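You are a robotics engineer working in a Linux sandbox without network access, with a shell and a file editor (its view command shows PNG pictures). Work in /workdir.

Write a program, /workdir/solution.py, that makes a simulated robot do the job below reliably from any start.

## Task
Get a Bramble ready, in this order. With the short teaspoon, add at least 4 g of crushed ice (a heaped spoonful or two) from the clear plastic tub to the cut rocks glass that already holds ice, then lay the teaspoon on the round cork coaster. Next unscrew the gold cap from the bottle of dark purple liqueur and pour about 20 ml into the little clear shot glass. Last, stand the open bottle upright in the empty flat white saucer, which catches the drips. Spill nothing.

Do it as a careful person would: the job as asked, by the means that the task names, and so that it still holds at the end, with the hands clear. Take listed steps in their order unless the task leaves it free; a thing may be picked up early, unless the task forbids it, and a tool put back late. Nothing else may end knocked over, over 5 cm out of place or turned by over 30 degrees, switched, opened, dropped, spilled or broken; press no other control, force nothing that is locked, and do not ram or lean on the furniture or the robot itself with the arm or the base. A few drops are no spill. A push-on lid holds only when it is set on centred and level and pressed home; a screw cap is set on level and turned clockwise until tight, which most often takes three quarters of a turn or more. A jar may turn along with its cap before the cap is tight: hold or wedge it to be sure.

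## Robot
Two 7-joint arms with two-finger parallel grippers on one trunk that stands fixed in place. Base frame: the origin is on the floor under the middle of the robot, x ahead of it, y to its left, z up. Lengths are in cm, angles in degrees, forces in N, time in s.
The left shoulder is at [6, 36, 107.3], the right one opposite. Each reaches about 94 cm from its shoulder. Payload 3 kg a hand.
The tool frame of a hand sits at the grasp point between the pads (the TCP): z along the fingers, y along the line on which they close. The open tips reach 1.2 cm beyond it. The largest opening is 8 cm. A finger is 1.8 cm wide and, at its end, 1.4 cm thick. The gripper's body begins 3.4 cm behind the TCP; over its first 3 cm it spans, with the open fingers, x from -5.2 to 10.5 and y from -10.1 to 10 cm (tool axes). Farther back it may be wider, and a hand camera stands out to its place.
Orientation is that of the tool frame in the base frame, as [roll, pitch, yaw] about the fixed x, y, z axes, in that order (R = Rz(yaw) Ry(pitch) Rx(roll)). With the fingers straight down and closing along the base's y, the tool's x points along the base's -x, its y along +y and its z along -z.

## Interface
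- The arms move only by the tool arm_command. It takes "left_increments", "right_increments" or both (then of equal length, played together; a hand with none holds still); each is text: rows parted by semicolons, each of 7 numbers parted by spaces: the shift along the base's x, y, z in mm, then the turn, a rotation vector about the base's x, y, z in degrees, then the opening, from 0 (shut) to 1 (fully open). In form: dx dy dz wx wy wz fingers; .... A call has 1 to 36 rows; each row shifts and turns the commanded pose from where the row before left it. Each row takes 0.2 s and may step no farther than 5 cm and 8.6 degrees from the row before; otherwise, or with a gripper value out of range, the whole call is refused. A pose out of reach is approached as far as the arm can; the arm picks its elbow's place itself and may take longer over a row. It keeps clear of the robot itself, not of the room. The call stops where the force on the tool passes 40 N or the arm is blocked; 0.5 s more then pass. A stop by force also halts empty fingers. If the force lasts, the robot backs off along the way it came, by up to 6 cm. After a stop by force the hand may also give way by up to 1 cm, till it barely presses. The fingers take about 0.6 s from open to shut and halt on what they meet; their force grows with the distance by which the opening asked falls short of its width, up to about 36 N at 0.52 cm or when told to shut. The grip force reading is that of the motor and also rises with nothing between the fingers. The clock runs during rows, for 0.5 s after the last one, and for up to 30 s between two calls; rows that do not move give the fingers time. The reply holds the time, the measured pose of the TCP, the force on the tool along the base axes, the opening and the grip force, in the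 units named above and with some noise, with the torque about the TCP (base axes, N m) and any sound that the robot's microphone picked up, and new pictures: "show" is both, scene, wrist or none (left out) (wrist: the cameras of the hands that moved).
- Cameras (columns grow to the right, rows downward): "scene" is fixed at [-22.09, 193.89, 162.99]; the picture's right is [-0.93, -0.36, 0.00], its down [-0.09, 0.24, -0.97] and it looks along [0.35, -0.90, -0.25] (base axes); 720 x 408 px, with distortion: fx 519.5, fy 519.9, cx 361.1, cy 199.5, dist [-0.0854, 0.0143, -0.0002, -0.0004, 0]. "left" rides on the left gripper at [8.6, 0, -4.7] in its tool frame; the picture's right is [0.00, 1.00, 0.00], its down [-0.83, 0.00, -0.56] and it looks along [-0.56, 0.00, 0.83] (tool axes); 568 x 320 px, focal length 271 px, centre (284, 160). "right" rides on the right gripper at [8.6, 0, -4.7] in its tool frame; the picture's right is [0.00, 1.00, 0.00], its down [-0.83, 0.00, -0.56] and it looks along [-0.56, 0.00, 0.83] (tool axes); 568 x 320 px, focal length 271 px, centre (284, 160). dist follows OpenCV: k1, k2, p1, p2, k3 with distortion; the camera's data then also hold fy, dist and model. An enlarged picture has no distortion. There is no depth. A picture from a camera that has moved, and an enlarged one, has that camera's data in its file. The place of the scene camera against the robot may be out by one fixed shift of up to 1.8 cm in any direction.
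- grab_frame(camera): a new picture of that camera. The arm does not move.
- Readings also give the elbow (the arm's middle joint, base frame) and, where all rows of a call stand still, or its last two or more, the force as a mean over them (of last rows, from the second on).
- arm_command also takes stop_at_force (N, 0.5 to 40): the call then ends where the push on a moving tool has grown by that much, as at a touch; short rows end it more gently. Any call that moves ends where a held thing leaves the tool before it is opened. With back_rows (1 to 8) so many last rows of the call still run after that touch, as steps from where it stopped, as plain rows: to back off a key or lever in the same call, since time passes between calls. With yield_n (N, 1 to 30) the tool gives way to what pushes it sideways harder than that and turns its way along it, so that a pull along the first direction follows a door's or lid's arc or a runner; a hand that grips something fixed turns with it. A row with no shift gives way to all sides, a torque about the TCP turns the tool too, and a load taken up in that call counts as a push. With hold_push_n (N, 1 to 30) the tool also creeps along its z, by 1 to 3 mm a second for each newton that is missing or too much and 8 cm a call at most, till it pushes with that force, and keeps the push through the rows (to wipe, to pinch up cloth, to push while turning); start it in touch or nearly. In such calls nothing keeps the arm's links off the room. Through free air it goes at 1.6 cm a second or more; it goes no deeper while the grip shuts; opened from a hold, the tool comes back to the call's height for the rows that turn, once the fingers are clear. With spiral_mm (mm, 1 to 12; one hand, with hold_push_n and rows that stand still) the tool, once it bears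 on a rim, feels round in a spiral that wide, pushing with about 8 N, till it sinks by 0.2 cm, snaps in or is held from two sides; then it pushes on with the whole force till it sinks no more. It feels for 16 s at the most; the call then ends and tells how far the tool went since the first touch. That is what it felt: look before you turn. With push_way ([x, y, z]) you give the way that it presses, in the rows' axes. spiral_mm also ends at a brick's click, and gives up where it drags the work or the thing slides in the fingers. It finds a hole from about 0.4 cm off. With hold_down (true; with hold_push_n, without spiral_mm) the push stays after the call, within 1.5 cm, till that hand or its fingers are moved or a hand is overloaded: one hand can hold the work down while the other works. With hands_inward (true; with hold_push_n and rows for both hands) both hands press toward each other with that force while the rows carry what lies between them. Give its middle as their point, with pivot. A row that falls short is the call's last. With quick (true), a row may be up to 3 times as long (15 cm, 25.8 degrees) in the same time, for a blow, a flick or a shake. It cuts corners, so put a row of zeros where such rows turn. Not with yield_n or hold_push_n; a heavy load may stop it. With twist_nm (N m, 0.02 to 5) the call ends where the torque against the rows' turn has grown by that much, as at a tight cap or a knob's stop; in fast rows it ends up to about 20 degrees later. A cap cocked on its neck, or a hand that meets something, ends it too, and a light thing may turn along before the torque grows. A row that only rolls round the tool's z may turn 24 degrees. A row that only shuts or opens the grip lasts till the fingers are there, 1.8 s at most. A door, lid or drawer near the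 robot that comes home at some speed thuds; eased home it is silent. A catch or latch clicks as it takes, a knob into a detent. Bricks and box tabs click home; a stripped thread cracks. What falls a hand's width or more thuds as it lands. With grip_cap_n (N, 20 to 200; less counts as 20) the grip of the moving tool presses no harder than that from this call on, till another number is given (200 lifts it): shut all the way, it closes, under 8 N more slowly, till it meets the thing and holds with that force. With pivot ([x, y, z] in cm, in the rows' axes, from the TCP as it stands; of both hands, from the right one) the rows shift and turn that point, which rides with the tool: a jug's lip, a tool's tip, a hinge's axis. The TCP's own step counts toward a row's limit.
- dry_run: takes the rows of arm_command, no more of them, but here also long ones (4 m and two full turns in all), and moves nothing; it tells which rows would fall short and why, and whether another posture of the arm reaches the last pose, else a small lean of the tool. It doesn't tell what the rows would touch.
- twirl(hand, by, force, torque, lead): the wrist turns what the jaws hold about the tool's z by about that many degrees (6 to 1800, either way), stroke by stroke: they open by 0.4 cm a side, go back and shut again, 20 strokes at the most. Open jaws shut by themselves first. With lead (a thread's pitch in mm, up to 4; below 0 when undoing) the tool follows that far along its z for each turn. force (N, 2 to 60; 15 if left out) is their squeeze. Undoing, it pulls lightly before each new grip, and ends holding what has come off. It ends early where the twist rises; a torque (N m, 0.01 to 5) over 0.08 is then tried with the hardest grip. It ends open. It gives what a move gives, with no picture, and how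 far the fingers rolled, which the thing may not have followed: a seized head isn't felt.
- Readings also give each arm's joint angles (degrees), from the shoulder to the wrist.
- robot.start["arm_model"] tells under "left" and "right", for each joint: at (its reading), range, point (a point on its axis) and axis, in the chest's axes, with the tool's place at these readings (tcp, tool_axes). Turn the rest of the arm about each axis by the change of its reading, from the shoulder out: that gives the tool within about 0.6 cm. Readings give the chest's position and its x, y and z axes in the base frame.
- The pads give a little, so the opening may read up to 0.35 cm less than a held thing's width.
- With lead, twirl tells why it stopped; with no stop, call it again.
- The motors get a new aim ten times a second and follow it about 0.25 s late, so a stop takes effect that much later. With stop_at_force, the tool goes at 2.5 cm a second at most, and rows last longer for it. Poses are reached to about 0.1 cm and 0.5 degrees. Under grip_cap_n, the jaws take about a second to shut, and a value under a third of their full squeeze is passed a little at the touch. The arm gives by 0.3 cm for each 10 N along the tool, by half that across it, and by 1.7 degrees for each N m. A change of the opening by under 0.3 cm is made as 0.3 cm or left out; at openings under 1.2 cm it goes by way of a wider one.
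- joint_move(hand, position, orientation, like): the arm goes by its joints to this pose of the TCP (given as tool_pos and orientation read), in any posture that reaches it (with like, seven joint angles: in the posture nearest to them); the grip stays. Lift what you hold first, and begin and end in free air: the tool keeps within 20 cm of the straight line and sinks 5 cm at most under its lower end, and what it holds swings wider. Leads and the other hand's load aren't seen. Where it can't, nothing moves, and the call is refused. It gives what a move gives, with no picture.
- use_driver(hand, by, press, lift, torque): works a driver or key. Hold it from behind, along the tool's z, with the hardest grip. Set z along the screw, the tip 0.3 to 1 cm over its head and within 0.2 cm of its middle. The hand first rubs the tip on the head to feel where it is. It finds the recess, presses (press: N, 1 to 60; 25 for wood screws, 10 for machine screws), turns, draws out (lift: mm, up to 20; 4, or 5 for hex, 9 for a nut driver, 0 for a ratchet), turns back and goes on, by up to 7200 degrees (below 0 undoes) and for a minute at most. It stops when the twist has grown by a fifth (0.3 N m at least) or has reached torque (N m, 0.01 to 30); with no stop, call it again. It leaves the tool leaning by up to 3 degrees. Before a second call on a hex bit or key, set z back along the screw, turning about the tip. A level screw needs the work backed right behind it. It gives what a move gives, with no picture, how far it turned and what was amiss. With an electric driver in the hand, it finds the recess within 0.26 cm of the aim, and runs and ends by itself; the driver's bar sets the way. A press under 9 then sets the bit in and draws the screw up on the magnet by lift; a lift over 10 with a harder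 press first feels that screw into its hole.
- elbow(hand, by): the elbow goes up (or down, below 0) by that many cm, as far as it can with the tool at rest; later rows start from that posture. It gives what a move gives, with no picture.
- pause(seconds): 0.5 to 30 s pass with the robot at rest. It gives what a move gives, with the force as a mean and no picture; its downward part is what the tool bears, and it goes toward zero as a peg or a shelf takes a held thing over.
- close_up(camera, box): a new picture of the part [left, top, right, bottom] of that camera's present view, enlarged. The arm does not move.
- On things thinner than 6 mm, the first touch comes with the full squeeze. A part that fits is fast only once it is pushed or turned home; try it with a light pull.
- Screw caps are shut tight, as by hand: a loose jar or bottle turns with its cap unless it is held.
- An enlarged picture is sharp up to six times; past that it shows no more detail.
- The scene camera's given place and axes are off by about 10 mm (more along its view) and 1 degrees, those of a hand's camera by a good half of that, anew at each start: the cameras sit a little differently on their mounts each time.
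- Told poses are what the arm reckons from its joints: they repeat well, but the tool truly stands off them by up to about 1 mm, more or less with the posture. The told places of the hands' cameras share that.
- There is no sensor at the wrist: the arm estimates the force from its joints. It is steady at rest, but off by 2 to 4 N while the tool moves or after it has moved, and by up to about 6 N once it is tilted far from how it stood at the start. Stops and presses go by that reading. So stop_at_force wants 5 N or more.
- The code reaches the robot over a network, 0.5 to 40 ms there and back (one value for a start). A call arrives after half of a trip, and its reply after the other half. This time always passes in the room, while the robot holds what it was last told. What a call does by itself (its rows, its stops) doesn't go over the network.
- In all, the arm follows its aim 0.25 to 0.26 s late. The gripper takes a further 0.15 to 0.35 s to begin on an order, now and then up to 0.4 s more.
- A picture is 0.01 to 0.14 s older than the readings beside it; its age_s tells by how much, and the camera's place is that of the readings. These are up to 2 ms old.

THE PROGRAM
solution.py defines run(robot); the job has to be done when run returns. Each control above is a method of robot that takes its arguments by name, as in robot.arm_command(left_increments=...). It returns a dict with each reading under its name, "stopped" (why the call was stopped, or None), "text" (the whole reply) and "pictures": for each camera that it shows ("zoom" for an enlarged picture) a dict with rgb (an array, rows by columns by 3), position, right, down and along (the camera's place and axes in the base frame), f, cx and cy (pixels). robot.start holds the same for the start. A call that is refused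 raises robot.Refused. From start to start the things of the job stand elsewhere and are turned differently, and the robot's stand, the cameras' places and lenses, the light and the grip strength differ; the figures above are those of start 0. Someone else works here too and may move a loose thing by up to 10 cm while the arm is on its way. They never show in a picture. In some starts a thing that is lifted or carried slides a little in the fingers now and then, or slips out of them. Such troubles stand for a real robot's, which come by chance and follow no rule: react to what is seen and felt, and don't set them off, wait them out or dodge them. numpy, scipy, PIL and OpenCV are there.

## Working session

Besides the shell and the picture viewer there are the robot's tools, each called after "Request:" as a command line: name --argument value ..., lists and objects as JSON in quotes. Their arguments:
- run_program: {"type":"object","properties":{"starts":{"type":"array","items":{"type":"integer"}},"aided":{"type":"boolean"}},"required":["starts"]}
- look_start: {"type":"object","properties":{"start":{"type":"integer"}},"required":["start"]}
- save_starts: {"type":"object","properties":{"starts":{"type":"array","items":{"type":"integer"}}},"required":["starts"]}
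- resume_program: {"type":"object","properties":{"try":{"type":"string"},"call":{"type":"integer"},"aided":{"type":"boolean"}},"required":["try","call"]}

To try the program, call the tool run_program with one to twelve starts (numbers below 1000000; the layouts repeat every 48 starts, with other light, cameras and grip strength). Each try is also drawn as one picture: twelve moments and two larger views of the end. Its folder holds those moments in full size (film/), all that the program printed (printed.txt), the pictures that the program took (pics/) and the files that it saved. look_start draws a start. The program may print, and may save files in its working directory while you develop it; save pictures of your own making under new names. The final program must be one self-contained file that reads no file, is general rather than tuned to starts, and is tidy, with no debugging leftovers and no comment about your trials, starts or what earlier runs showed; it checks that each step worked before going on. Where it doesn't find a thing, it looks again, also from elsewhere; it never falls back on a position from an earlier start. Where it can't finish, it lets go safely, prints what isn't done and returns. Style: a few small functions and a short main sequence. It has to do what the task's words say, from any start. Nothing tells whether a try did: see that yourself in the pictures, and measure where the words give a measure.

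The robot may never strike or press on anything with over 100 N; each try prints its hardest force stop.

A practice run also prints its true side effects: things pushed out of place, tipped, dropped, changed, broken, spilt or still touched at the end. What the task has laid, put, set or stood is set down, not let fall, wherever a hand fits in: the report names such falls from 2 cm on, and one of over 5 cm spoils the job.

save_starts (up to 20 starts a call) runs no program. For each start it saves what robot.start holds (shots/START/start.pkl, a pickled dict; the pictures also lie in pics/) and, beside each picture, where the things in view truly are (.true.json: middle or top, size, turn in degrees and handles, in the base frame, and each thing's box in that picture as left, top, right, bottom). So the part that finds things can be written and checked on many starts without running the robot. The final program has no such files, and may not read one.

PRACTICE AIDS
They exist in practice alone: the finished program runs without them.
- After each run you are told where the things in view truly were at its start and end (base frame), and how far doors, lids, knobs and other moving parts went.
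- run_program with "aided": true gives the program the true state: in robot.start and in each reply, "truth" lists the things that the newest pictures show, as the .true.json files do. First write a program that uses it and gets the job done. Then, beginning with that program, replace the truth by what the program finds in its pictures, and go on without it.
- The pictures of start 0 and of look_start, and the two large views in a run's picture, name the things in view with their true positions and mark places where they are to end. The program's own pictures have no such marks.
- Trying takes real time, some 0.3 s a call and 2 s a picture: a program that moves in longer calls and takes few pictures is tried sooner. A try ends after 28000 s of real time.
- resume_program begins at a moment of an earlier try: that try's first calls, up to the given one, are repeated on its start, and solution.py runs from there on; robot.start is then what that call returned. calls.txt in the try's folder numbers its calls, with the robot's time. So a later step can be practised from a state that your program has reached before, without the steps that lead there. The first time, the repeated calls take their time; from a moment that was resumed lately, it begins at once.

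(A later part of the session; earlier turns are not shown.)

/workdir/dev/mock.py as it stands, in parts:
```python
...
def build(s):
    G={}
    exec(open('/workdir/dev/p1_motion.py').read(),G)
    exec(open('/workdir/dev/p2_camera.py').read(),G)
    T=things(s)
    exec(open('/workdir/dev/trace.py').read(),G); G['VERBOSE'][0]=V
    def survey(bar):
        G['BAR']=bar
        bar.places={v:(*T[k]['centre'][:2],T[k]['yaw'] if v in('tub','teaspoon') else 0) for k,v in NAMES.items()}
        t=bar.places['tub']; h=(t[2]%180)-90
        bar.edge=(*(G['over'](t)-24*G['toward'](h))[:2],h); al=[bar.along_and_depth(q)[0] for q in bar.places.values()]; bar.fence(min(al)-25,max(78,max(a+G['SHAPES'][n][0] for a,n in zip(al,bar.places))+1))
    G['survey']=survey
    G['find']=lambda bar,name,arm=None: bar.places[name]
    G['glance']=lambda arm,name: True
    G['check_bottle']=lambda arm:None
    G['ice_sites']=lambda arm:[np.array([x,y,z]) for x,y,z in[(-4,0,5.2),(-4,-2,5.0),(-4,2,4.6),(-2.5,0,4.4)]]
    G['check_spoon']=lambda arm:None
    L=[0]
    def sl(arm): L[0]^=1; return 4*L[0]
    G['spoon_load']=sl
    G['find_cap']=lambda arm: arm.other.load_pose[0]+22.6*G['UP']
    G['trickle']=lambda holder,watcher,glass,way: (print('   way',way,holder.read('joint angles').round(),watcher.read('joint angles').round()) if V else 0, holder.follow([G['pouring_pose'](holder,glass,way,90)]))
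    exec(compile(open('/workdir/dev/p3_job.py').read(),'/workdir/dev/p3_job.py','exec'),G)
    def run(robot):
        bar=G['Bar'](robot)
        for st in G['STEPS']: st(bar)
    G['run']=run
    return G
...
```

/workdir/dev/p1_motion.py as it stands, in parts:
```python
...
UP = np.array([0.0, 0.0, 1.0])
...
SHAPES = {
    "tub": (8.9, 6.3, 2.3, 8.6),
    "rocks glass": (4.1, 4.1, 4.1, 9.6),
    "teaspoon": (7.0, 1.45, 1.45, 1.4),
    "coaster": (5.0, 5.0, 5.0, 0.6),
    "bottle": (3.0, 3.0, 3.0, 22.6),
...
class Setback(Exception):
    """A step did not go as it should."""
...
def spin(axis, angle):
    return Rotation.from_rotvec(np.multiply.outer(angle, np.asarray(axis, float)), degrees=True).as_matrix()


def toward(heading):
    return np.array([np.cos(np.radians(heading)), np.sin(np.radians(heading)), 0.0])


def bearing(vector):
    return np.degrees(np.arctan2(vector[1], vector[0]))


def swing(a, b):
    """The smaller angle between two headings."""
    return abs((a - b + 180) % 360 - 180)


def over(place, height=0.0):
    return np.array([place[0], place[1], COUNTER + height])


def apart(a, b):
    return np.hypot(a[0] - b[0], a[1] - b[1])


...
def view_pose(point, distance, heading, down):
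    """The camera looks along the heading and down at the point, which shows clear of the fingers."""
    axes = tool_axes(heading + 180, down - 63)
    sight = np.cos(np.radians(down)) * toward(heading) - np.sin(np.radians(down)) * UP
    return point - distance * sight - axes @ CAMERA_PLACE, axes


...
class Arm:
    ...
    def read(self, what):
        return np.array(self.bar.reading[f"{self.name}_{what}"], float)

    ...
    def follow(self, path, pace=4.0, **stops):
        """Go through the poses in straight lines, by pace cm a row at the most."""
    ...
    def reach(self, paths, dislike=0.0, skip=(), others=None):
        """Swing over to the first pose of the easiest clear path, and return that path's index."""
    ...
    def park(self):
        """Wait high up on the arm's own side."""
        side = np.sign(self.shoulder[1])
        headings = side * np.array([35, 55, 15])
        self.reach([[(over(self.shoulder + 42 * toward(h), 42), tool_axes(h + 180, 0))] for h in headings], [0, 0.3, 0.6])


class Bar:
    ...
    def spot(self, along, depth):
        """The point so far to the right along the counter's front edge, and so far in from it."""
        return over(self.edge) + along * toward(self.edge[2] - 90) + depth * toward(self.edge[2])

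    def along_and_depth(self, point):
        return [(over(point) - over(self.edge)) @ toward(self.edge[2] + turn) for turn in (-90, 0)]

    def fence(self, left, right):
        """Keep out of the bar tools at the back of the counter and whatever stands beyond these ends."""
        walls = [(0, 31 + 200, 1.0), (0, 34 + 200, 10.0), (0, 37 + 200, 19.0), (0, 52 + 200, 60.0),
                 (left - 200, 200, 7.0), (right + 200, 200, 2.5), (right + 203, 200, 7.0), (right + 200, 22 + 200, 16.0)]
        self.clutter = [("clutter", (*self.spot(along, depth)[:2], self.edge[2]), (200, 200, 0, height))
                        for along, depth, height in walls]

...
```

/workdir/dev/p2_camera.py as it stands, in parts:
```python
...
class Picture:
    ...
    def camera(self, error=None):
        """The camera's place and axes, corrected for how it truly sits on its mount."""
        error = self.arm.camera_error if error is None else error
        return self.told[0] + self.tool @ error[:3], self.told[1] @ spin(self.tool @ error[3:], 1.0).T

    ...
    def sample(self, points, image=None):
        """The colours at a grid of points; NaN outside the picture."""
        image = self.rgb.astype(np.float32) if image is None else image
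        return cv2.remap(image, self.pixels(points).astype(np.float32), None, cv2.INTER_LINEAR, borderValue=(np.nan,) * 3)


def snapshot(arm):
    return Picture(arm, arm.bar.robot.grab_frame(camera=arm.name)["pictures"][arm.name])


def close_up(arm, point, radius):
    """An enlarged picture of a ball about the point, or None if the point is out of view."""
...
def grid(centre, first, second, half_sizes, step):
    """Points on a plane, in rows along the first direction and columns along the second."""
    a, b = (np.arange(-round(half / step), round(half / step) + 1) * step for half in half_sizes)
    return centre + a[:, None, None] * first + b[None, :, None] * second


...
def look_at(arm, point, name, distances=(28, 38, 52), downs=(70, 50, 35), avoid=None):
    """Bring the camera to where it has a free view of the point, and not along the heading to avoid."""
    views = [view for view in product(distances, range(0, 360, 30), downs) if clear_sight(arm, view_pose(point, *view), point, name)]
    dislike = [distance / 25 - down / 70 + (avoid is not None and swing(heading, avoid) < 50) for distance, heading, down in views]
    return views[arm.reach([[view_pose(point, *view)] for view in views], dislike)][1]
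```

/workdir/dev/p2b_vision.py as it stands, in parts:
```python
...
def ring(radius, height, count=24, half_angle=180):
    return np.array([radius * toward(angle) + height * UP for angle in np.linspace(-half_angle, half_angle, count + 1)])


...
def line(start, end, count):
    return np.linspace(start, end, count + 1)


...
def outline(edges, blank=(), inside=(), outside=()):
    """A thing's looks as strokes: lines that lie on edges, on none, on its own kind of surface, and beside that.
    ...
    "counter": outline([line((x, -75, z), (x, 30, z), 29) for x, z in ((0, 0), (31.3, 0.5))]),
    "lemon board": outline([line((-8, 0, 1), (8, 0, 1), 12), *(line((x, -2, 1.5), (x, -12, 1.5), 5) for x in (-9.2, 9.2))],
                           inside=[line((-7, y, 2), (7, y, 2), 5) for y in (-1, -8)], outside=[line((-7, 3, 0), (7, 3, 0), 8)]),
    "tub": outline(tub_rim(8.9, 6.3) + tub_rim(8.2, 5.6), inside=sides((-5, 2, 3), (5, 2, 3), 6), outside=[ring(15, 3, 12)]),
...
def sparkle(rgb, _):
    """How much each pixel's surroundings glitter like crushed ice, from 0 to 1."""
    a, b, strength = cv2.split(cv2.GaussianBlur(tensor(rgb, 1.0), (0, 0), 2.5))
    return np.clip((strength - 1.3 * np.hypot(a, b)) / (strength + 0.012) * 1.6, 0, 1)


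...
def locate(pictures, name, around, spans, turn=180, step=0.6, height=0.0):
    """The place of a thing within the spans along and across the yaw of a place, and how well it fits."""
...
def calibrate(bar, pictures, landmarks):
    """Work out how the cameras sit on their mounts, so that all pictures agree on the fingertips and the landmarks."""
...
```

View /workdir/v/board.png

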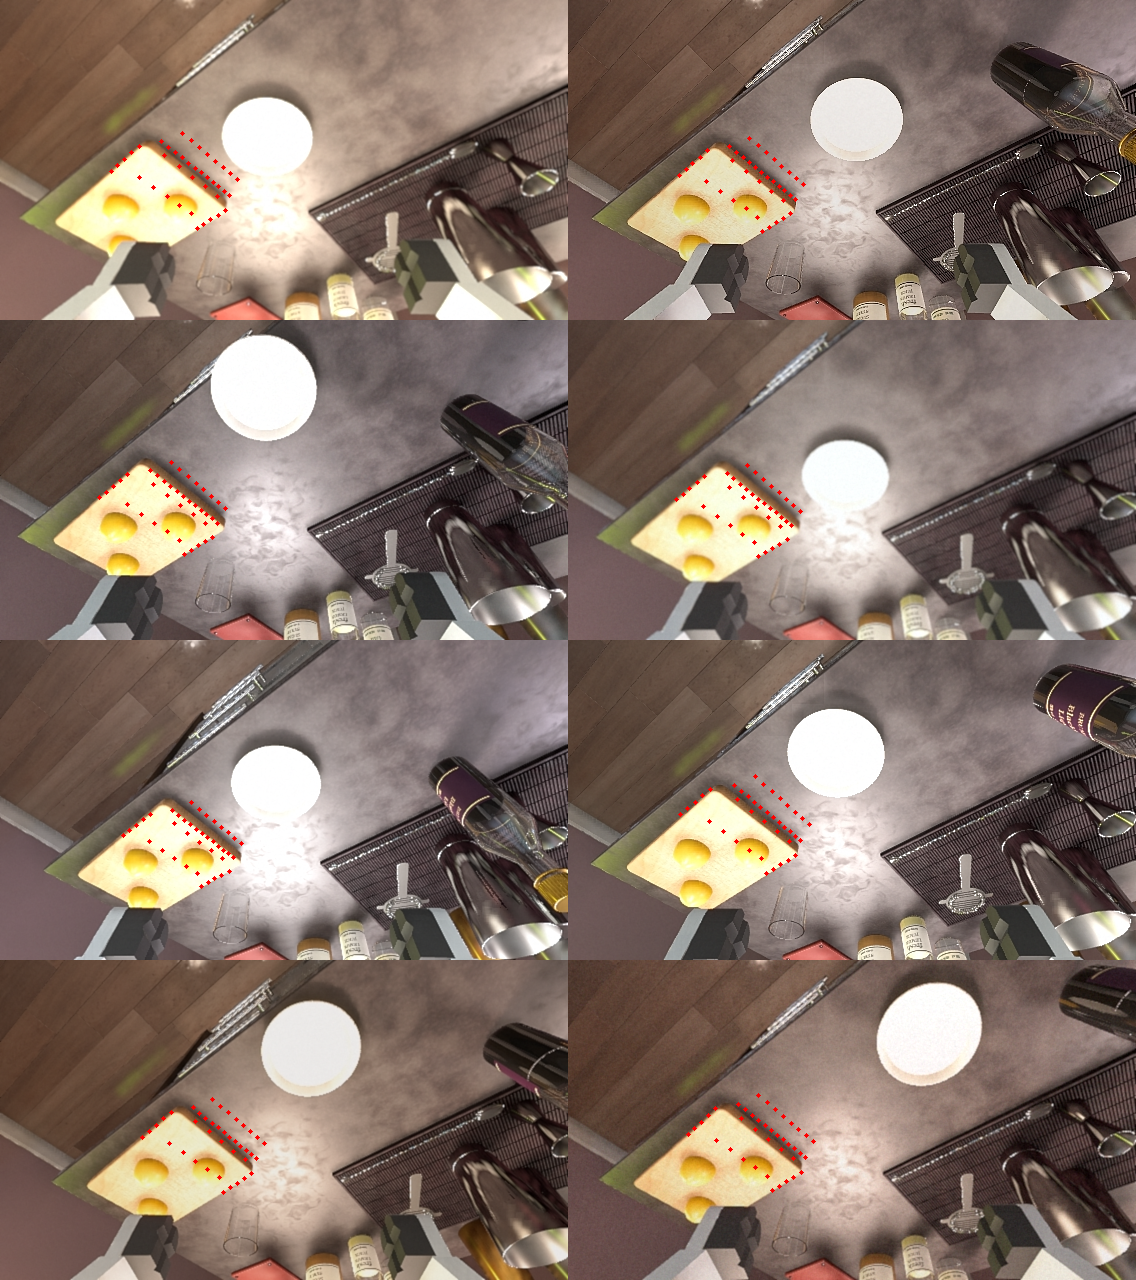

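```bash
cd /workdir && cp -r dev dev_bak1 && cat > dev/p2c_looks.py <<'EOF'


# ---------------------------------------------------------------- finding things

CLEARLY, FAINTLY = 0.5, 0.36
UNSEEN = ("unseen", (0, 0, 0), (300, 300, 0, SHAPES["bottle"][3]))


def overview(arm, point, heading):
    """A picture of the counter about the point, from well above and along about this heading."""
    views = list(product((44, 54, 66), (0, -15, 15, -35, 35), (62, 50, 40)))
    arm.reach([[view_pose(point, distance, heading + turn, down)] for distance, turn, down in views],
              [distance / 25 + abs(turn) / 30 - down / 30 for distance, turn, down in views])
    return snapshot(arm)


def find_counter(bar):
    """Find the tub, and the counter's front edge before it; returns the pictures that show them."""
    pictures = [snapshot(arm) for arm in bar.arms]
    for heading, arm in product((0, -35, 35, None), bar.arms):
        tub, score = locate(pictures, "tub", (62, 0, 0), (30, 66), step=1.2)
        if score > FAINTLY:
            inward = min(tub[2] - 90, tub[2] + 90, key=lambda way: swing(way, bearing(tub) / 2))
            bar.edge, _ = locate(pictures, "counter", (*(over(tub) - 23 * toward(inward))[:2], inward), (7, 0), turn=25, step=0.8)
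            bar.places["tub"] = tub
            return pictures
        if heading is None:
            raise Setback("the tub is not to be found")
        pictures = [pictures[-1], overview(arm, over(arm.shoulder / 2 + 62 * toward(heading)), heading)]


def survey(bar):
    """Look the counter over with both cameras, and note where everything stands."""
    bar.places, bar.clutter = {}, [UNSEEN]
    pictures = find_counter(bar)
    bar.fence(-200, 200)
    bar.clutter.append(UNSEEN)
    for arm, views in zip(bar.arms, (((20, -70), (8, 0), (5, 70)), ((35, 70), (50, 0), (66, -60)))):
        for along, turn in views:
            with suppress(Setback):
                pictures.append(overview(arm, bar.spot(along, 14), bar.edge[2] + turn))
        arm.park()

    def search(name):
        return locate(pictures, name, (*bar.spot(25, 17)[:2], bar.edge[2]), (17, 60), step=0.9)

    landmarks = [(name, search(name)[0], 0) for name in ("coaster", "saucer", "shot glass")]
    calibrate(bar, pictures, landmarks + [("tub", bar.places["tub"], 0), ("cap", search("bottle")[0], 20.6)])
    bar.edge, _ = locate(pictures, "counter", bar.edge, (3, 0), turn=5)
    found = {name: search(name) for name in ("rocks glass", "coaster", "bottle", "shot glass", "saucer")}
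    found["tub"] = locate(pictures, "tub", bar.places["tub"], (3, 3), turn=10)
    bar.places = {name: place for name, (place, _) in found.items()}
    bar.places["teaspoon"] = (*bar.spot(3, 7)[:2], 0)
    alongs = [bar.along_and_depth(place)[0] for place in bar.places.values()]
    board, score = locate(pictures, "lemon board", (*bar.spot(max(alongs) + 30, 13)[:2], bar.edge[2]), (6, 24), turn=5)
    bar.fence(min(alongs) - 25, bar.along_and_depth(board)[0] - 1 if score > CLEARLY else max(alongs) + 9)
    for name in [name for name, (_, score) in found.items() if score < CLEARLY] + ["teaspoon"]:
        find(bar, name)


def sight(picture, name, around=None):
    """Look for a thing about a place, or its last one, and note where it is; returns whether it was seen."""
    places = picture.arm.bar.places
    place, score = locate([picture], name, around or places[name], (1.5, 1.5), turn=8)
    if score < CLEARLY + 0.05:
        rival, rival_score = locate([picture], name, around or places[name], (13, 13))
        if rival_score > max(score, FAINTLY) + 0.07:
            place, score = rival, rival_score
    if score > FAINTLY:
        places[name] = place
    return score > FAINTLY


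def find(bar, name, arm=None):
    """The place of a thing: as this arm sees it, else from nearby, else from a sweep along the counter."""
    if arm and sight(snapshot(arm), name):
        return bar.places[name]
    last, heading = bar.places[name], None
    sweep = [(*bar.spot(bar.along_and_depth(last)[0] + shift, 14)[:2], last[2]) for shift in (0, -20, 20, -40, 40)]
    for guess, distances in [(last, (28, 38, 52, 66))] + [(guess, (45, 60)) for guess in [last, last, *sweep]]:
        point = over(guess, SHAPES[name][3] / 2)
        for arm in sorted((arm for arm in bar.arms if not arm.held), key=lambda arm: apart(arm.shoulder, point)):
            with suppress(Setback):
                heading = look_at(arm, point, name, distances, avoid=heading)
                if sight(snapshot(arm), name, guess):
                    return bar.places[name]
                break
    raise Setback(f"the {name} is not to be found")


# ---------------------------------------------------------------- measuring

BOWL = np.array([4.65, 0.0, 1.2])
WALL_HEIGHTS = np.arange(0.4, 5.4, 0.04)


def ice_sites(arm):
    """Points on the ice in the tub's own axes, with their heights from two pictures taken side by side."""
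    look_at(arm, over(arm.bar.places["tub"], 4), "tub", distances=(26, 32), downs=(80, 70))
    tub = find(arm.bar, "tub", arm)
    pictures, (position, axes) = [close_up(arm, over(tub, 5), 11)], arm.pose
    arm.follow([(position + 5 * axes[:, 1], axes)])
    pictures.append(close_up(arm, over(tub, 5), 11))
    if None in pictures:
        raise Setback("the tub is out of view")
    heights, likeness = np.arange(1, 8, 0.2), []
    for height in heights:
        plane = grid(over(tub, height), toward(tub[2]), toward(tub[2] + 90), (8, 5.5), 0.1)
        a, b = (np.nan_to_num(picture.sample(plane).mean(2)) for picture in pictures)
        a, b = (image - cv2.GaussianBlur(image, (0, 0), 4) for image in (a, b))
        ab, aa, bb = cv2.split(cv2.GaussianBlur(np.dstack([a * b, a * a, b * b]), (0, 0), 7))
        likeness.append(ab / np.sqrt(aa * bb + 1))
    relief = heights[np.argmax(likeness, 0)]
    return [np.array([x, y, np.median(relief[70 + 10 * x:91 + 10 * x, 47 + 10 * y:64 + 10 * y])])
            for x, y in product((-4, -3, -2, 0, 2, 3, 4), (-2, 0, 2))]


def spoonfuls(arm):
    """How much the teaspoon's bowl glitters; a heap of ice adds about 1."""
    picture, (position, axes) = snapshot(arm), arm.load_pose
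    return np.nanmean(picture.sample(grid(position + axes @ BOWL, *axes.T[:2], (1.4, 0.8), 0.1), sparkle(picture.rgb, 0))) / 0.45


def wall_brightness(arm, glass):
    """The log brightness of the shot glass's near wall, in rows from the bottom up."""
    picture = close_up(arm, over(glass, 5), 6.5)
    around = toward(bearing(picture.camera()[0] - over(glass)) + np.arange(-80, 81, 2))
    wall = np.array([over(glass, height) + (1.95 + 0.108 * height) * around for height in WALL_HEIGHTS])
    return np.log(picture.sample(wall).mean(2) + 10) - np.log(np.median(picture.rgb) + 10)


def dark_depth(darkening):
    """The height of the band in which the wall has grown dark nearly all the way round."""
    total = np.cumsum(np.clip(darkening, 0, 0.44) - 0.22, 0)
    gain = total - np.minimum.accumulate(total)
    top, dark = gain.argmax(0), gain.max(0) > 0.9
    bottom = np.where(np.arange(len(total))[:, None] <= top, total, np.inf).argmin(0)
    return np.percentile((WALL_HEIGHTS[top] - WALL_HEIGHTS[bottom])[dark], 12) if dark.mean() > 0.5 else 0.0


def millilitres(depth):
    return np.pi * depth * (1.6 + 0.065 * depth) ** 2
EOF
python3 - <<'EOF'
import re
p='/workdir/dev/p1_motion.py'; s=open(p).read()
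s=s.replace("""    return np.array([np.cos(np.radians(heading)), np.sin(np.radians(heading)), 0.0])
""","""    return spin(UP, heading)[..., 0]
""") if False else s
open(p,'w').write(s)
p='/workdir/dev/p2c_looks.py'; s=open(p).read()
s=s.replace("""    around = toward(bearing(picture.camera()[0] - over(glass)) + np.arange(-80, 81, 2))
""","""    around = ring(1, 0, 80, 80) @ spin(UP, bearing(picture.camera()[0] - over(glass))).T
""")
open(p,'w').write(s)
p='/workdir/dev/p2b_vision.py'; s=open(p).read()
s=s.replace("""outline([line((-8, 0, 1), (8, 0, 1), 12), *(line((x, -2, 1.5), (x, -12, 1.5), 5) for x in (-9.2, 9.2))],
                           inside=[line((-7, y, 2), (7, y, 2), 5) for y in (-1, -8)], outside=[line((-7, 3, 0), (7, 3, 0), 8)]),""",
"""outline([line((-8, 0, z), (8, 0, z), 8) for z in (0, 2)] + [line((x, -2, 2), (x, -12, 2), 5) for x in (-9, 9)],
                           inside=[line((-7, y, 2), (7, y, 2), 5) for y in (-1, -8)], outside=[line((-7, 3, 0), (7, 3, 0), 8)]),""")
open(p,'w').write(s)
EOF
python3 t36.py
```

```text
1 [ 66.67  29.47 -91.01] 0.79 [42.64 29.89  0.17] 0.56 [43.91 29.89  0.34] 0.63 board [np.float64(85.13333333333334), np.float64(11.80000000000002)] 0.4545454449123806 0.71 3.5s
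3 [ 66.4   25.73 -88.76] 0.46 [42.28 25.21  1.33] 0.35 [44.06 25.25  0.19] 0.56 board [np.float64(85.26666666666668), np.float64(11.733333333333336)] 1.8181817796495228 0.73 3.2s
4 [ 72.53  24.93 -91.01] 0.50 [47.61 25.37  0.36] 0.43 [49.11 25.38 -0.04] 0.61 board [np.float64(86.53333333333333), np.float64(12.000000000000014)] 2.7272726694742837 0.79 3.3s
8 [ 65.87 -37.07  44.94] 0.52 [ 48.64 -19.8  -45.51] 0.32 [ 49.07 -20.24 -44.83] 0.62 board [np.float64(85.66666666666666), np.float64(11.799999999999985)] 2.272727224561905 0.77 3.5s
12 [ 75.47  29.73 -92.13] 0.47 [55.   30.5  -1.13] 0.36 [54.23 30.51  0.01] 0.62 board [np.float64(86.13333333333333), np.float64(12.466666666666658)] -1.3636363347371419 0.75 3.7s
13 [71.6  30.4  89.89] 0.75 [48.72 30.44  0.07] 0.62 [48.83 30.44  0.18] 0.60 board [np.float64(85.46666666666667), np.float64(11.533333333333342)] 2.727272669474284 0.73 3.4s
21 [65.6  21.47 91.01] 0.61 [43.08 21.07  1.56] 0.39 [43.86 21.09  0.31] 0.60 board [np.float64(80.73333333333333), np.float64(11.733333333333347)] 2.272727224561903 0.74 3.3s
26 [ 72.13  25.07 -92.13] 0.69 [49.   25.93 -0.59] 0.64 [48.95 25.93  0.15] 0.61 board [np.float64(86.06666666666666), np.float64(11.6)] 3.181818114386665 0.74 3.2s
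```

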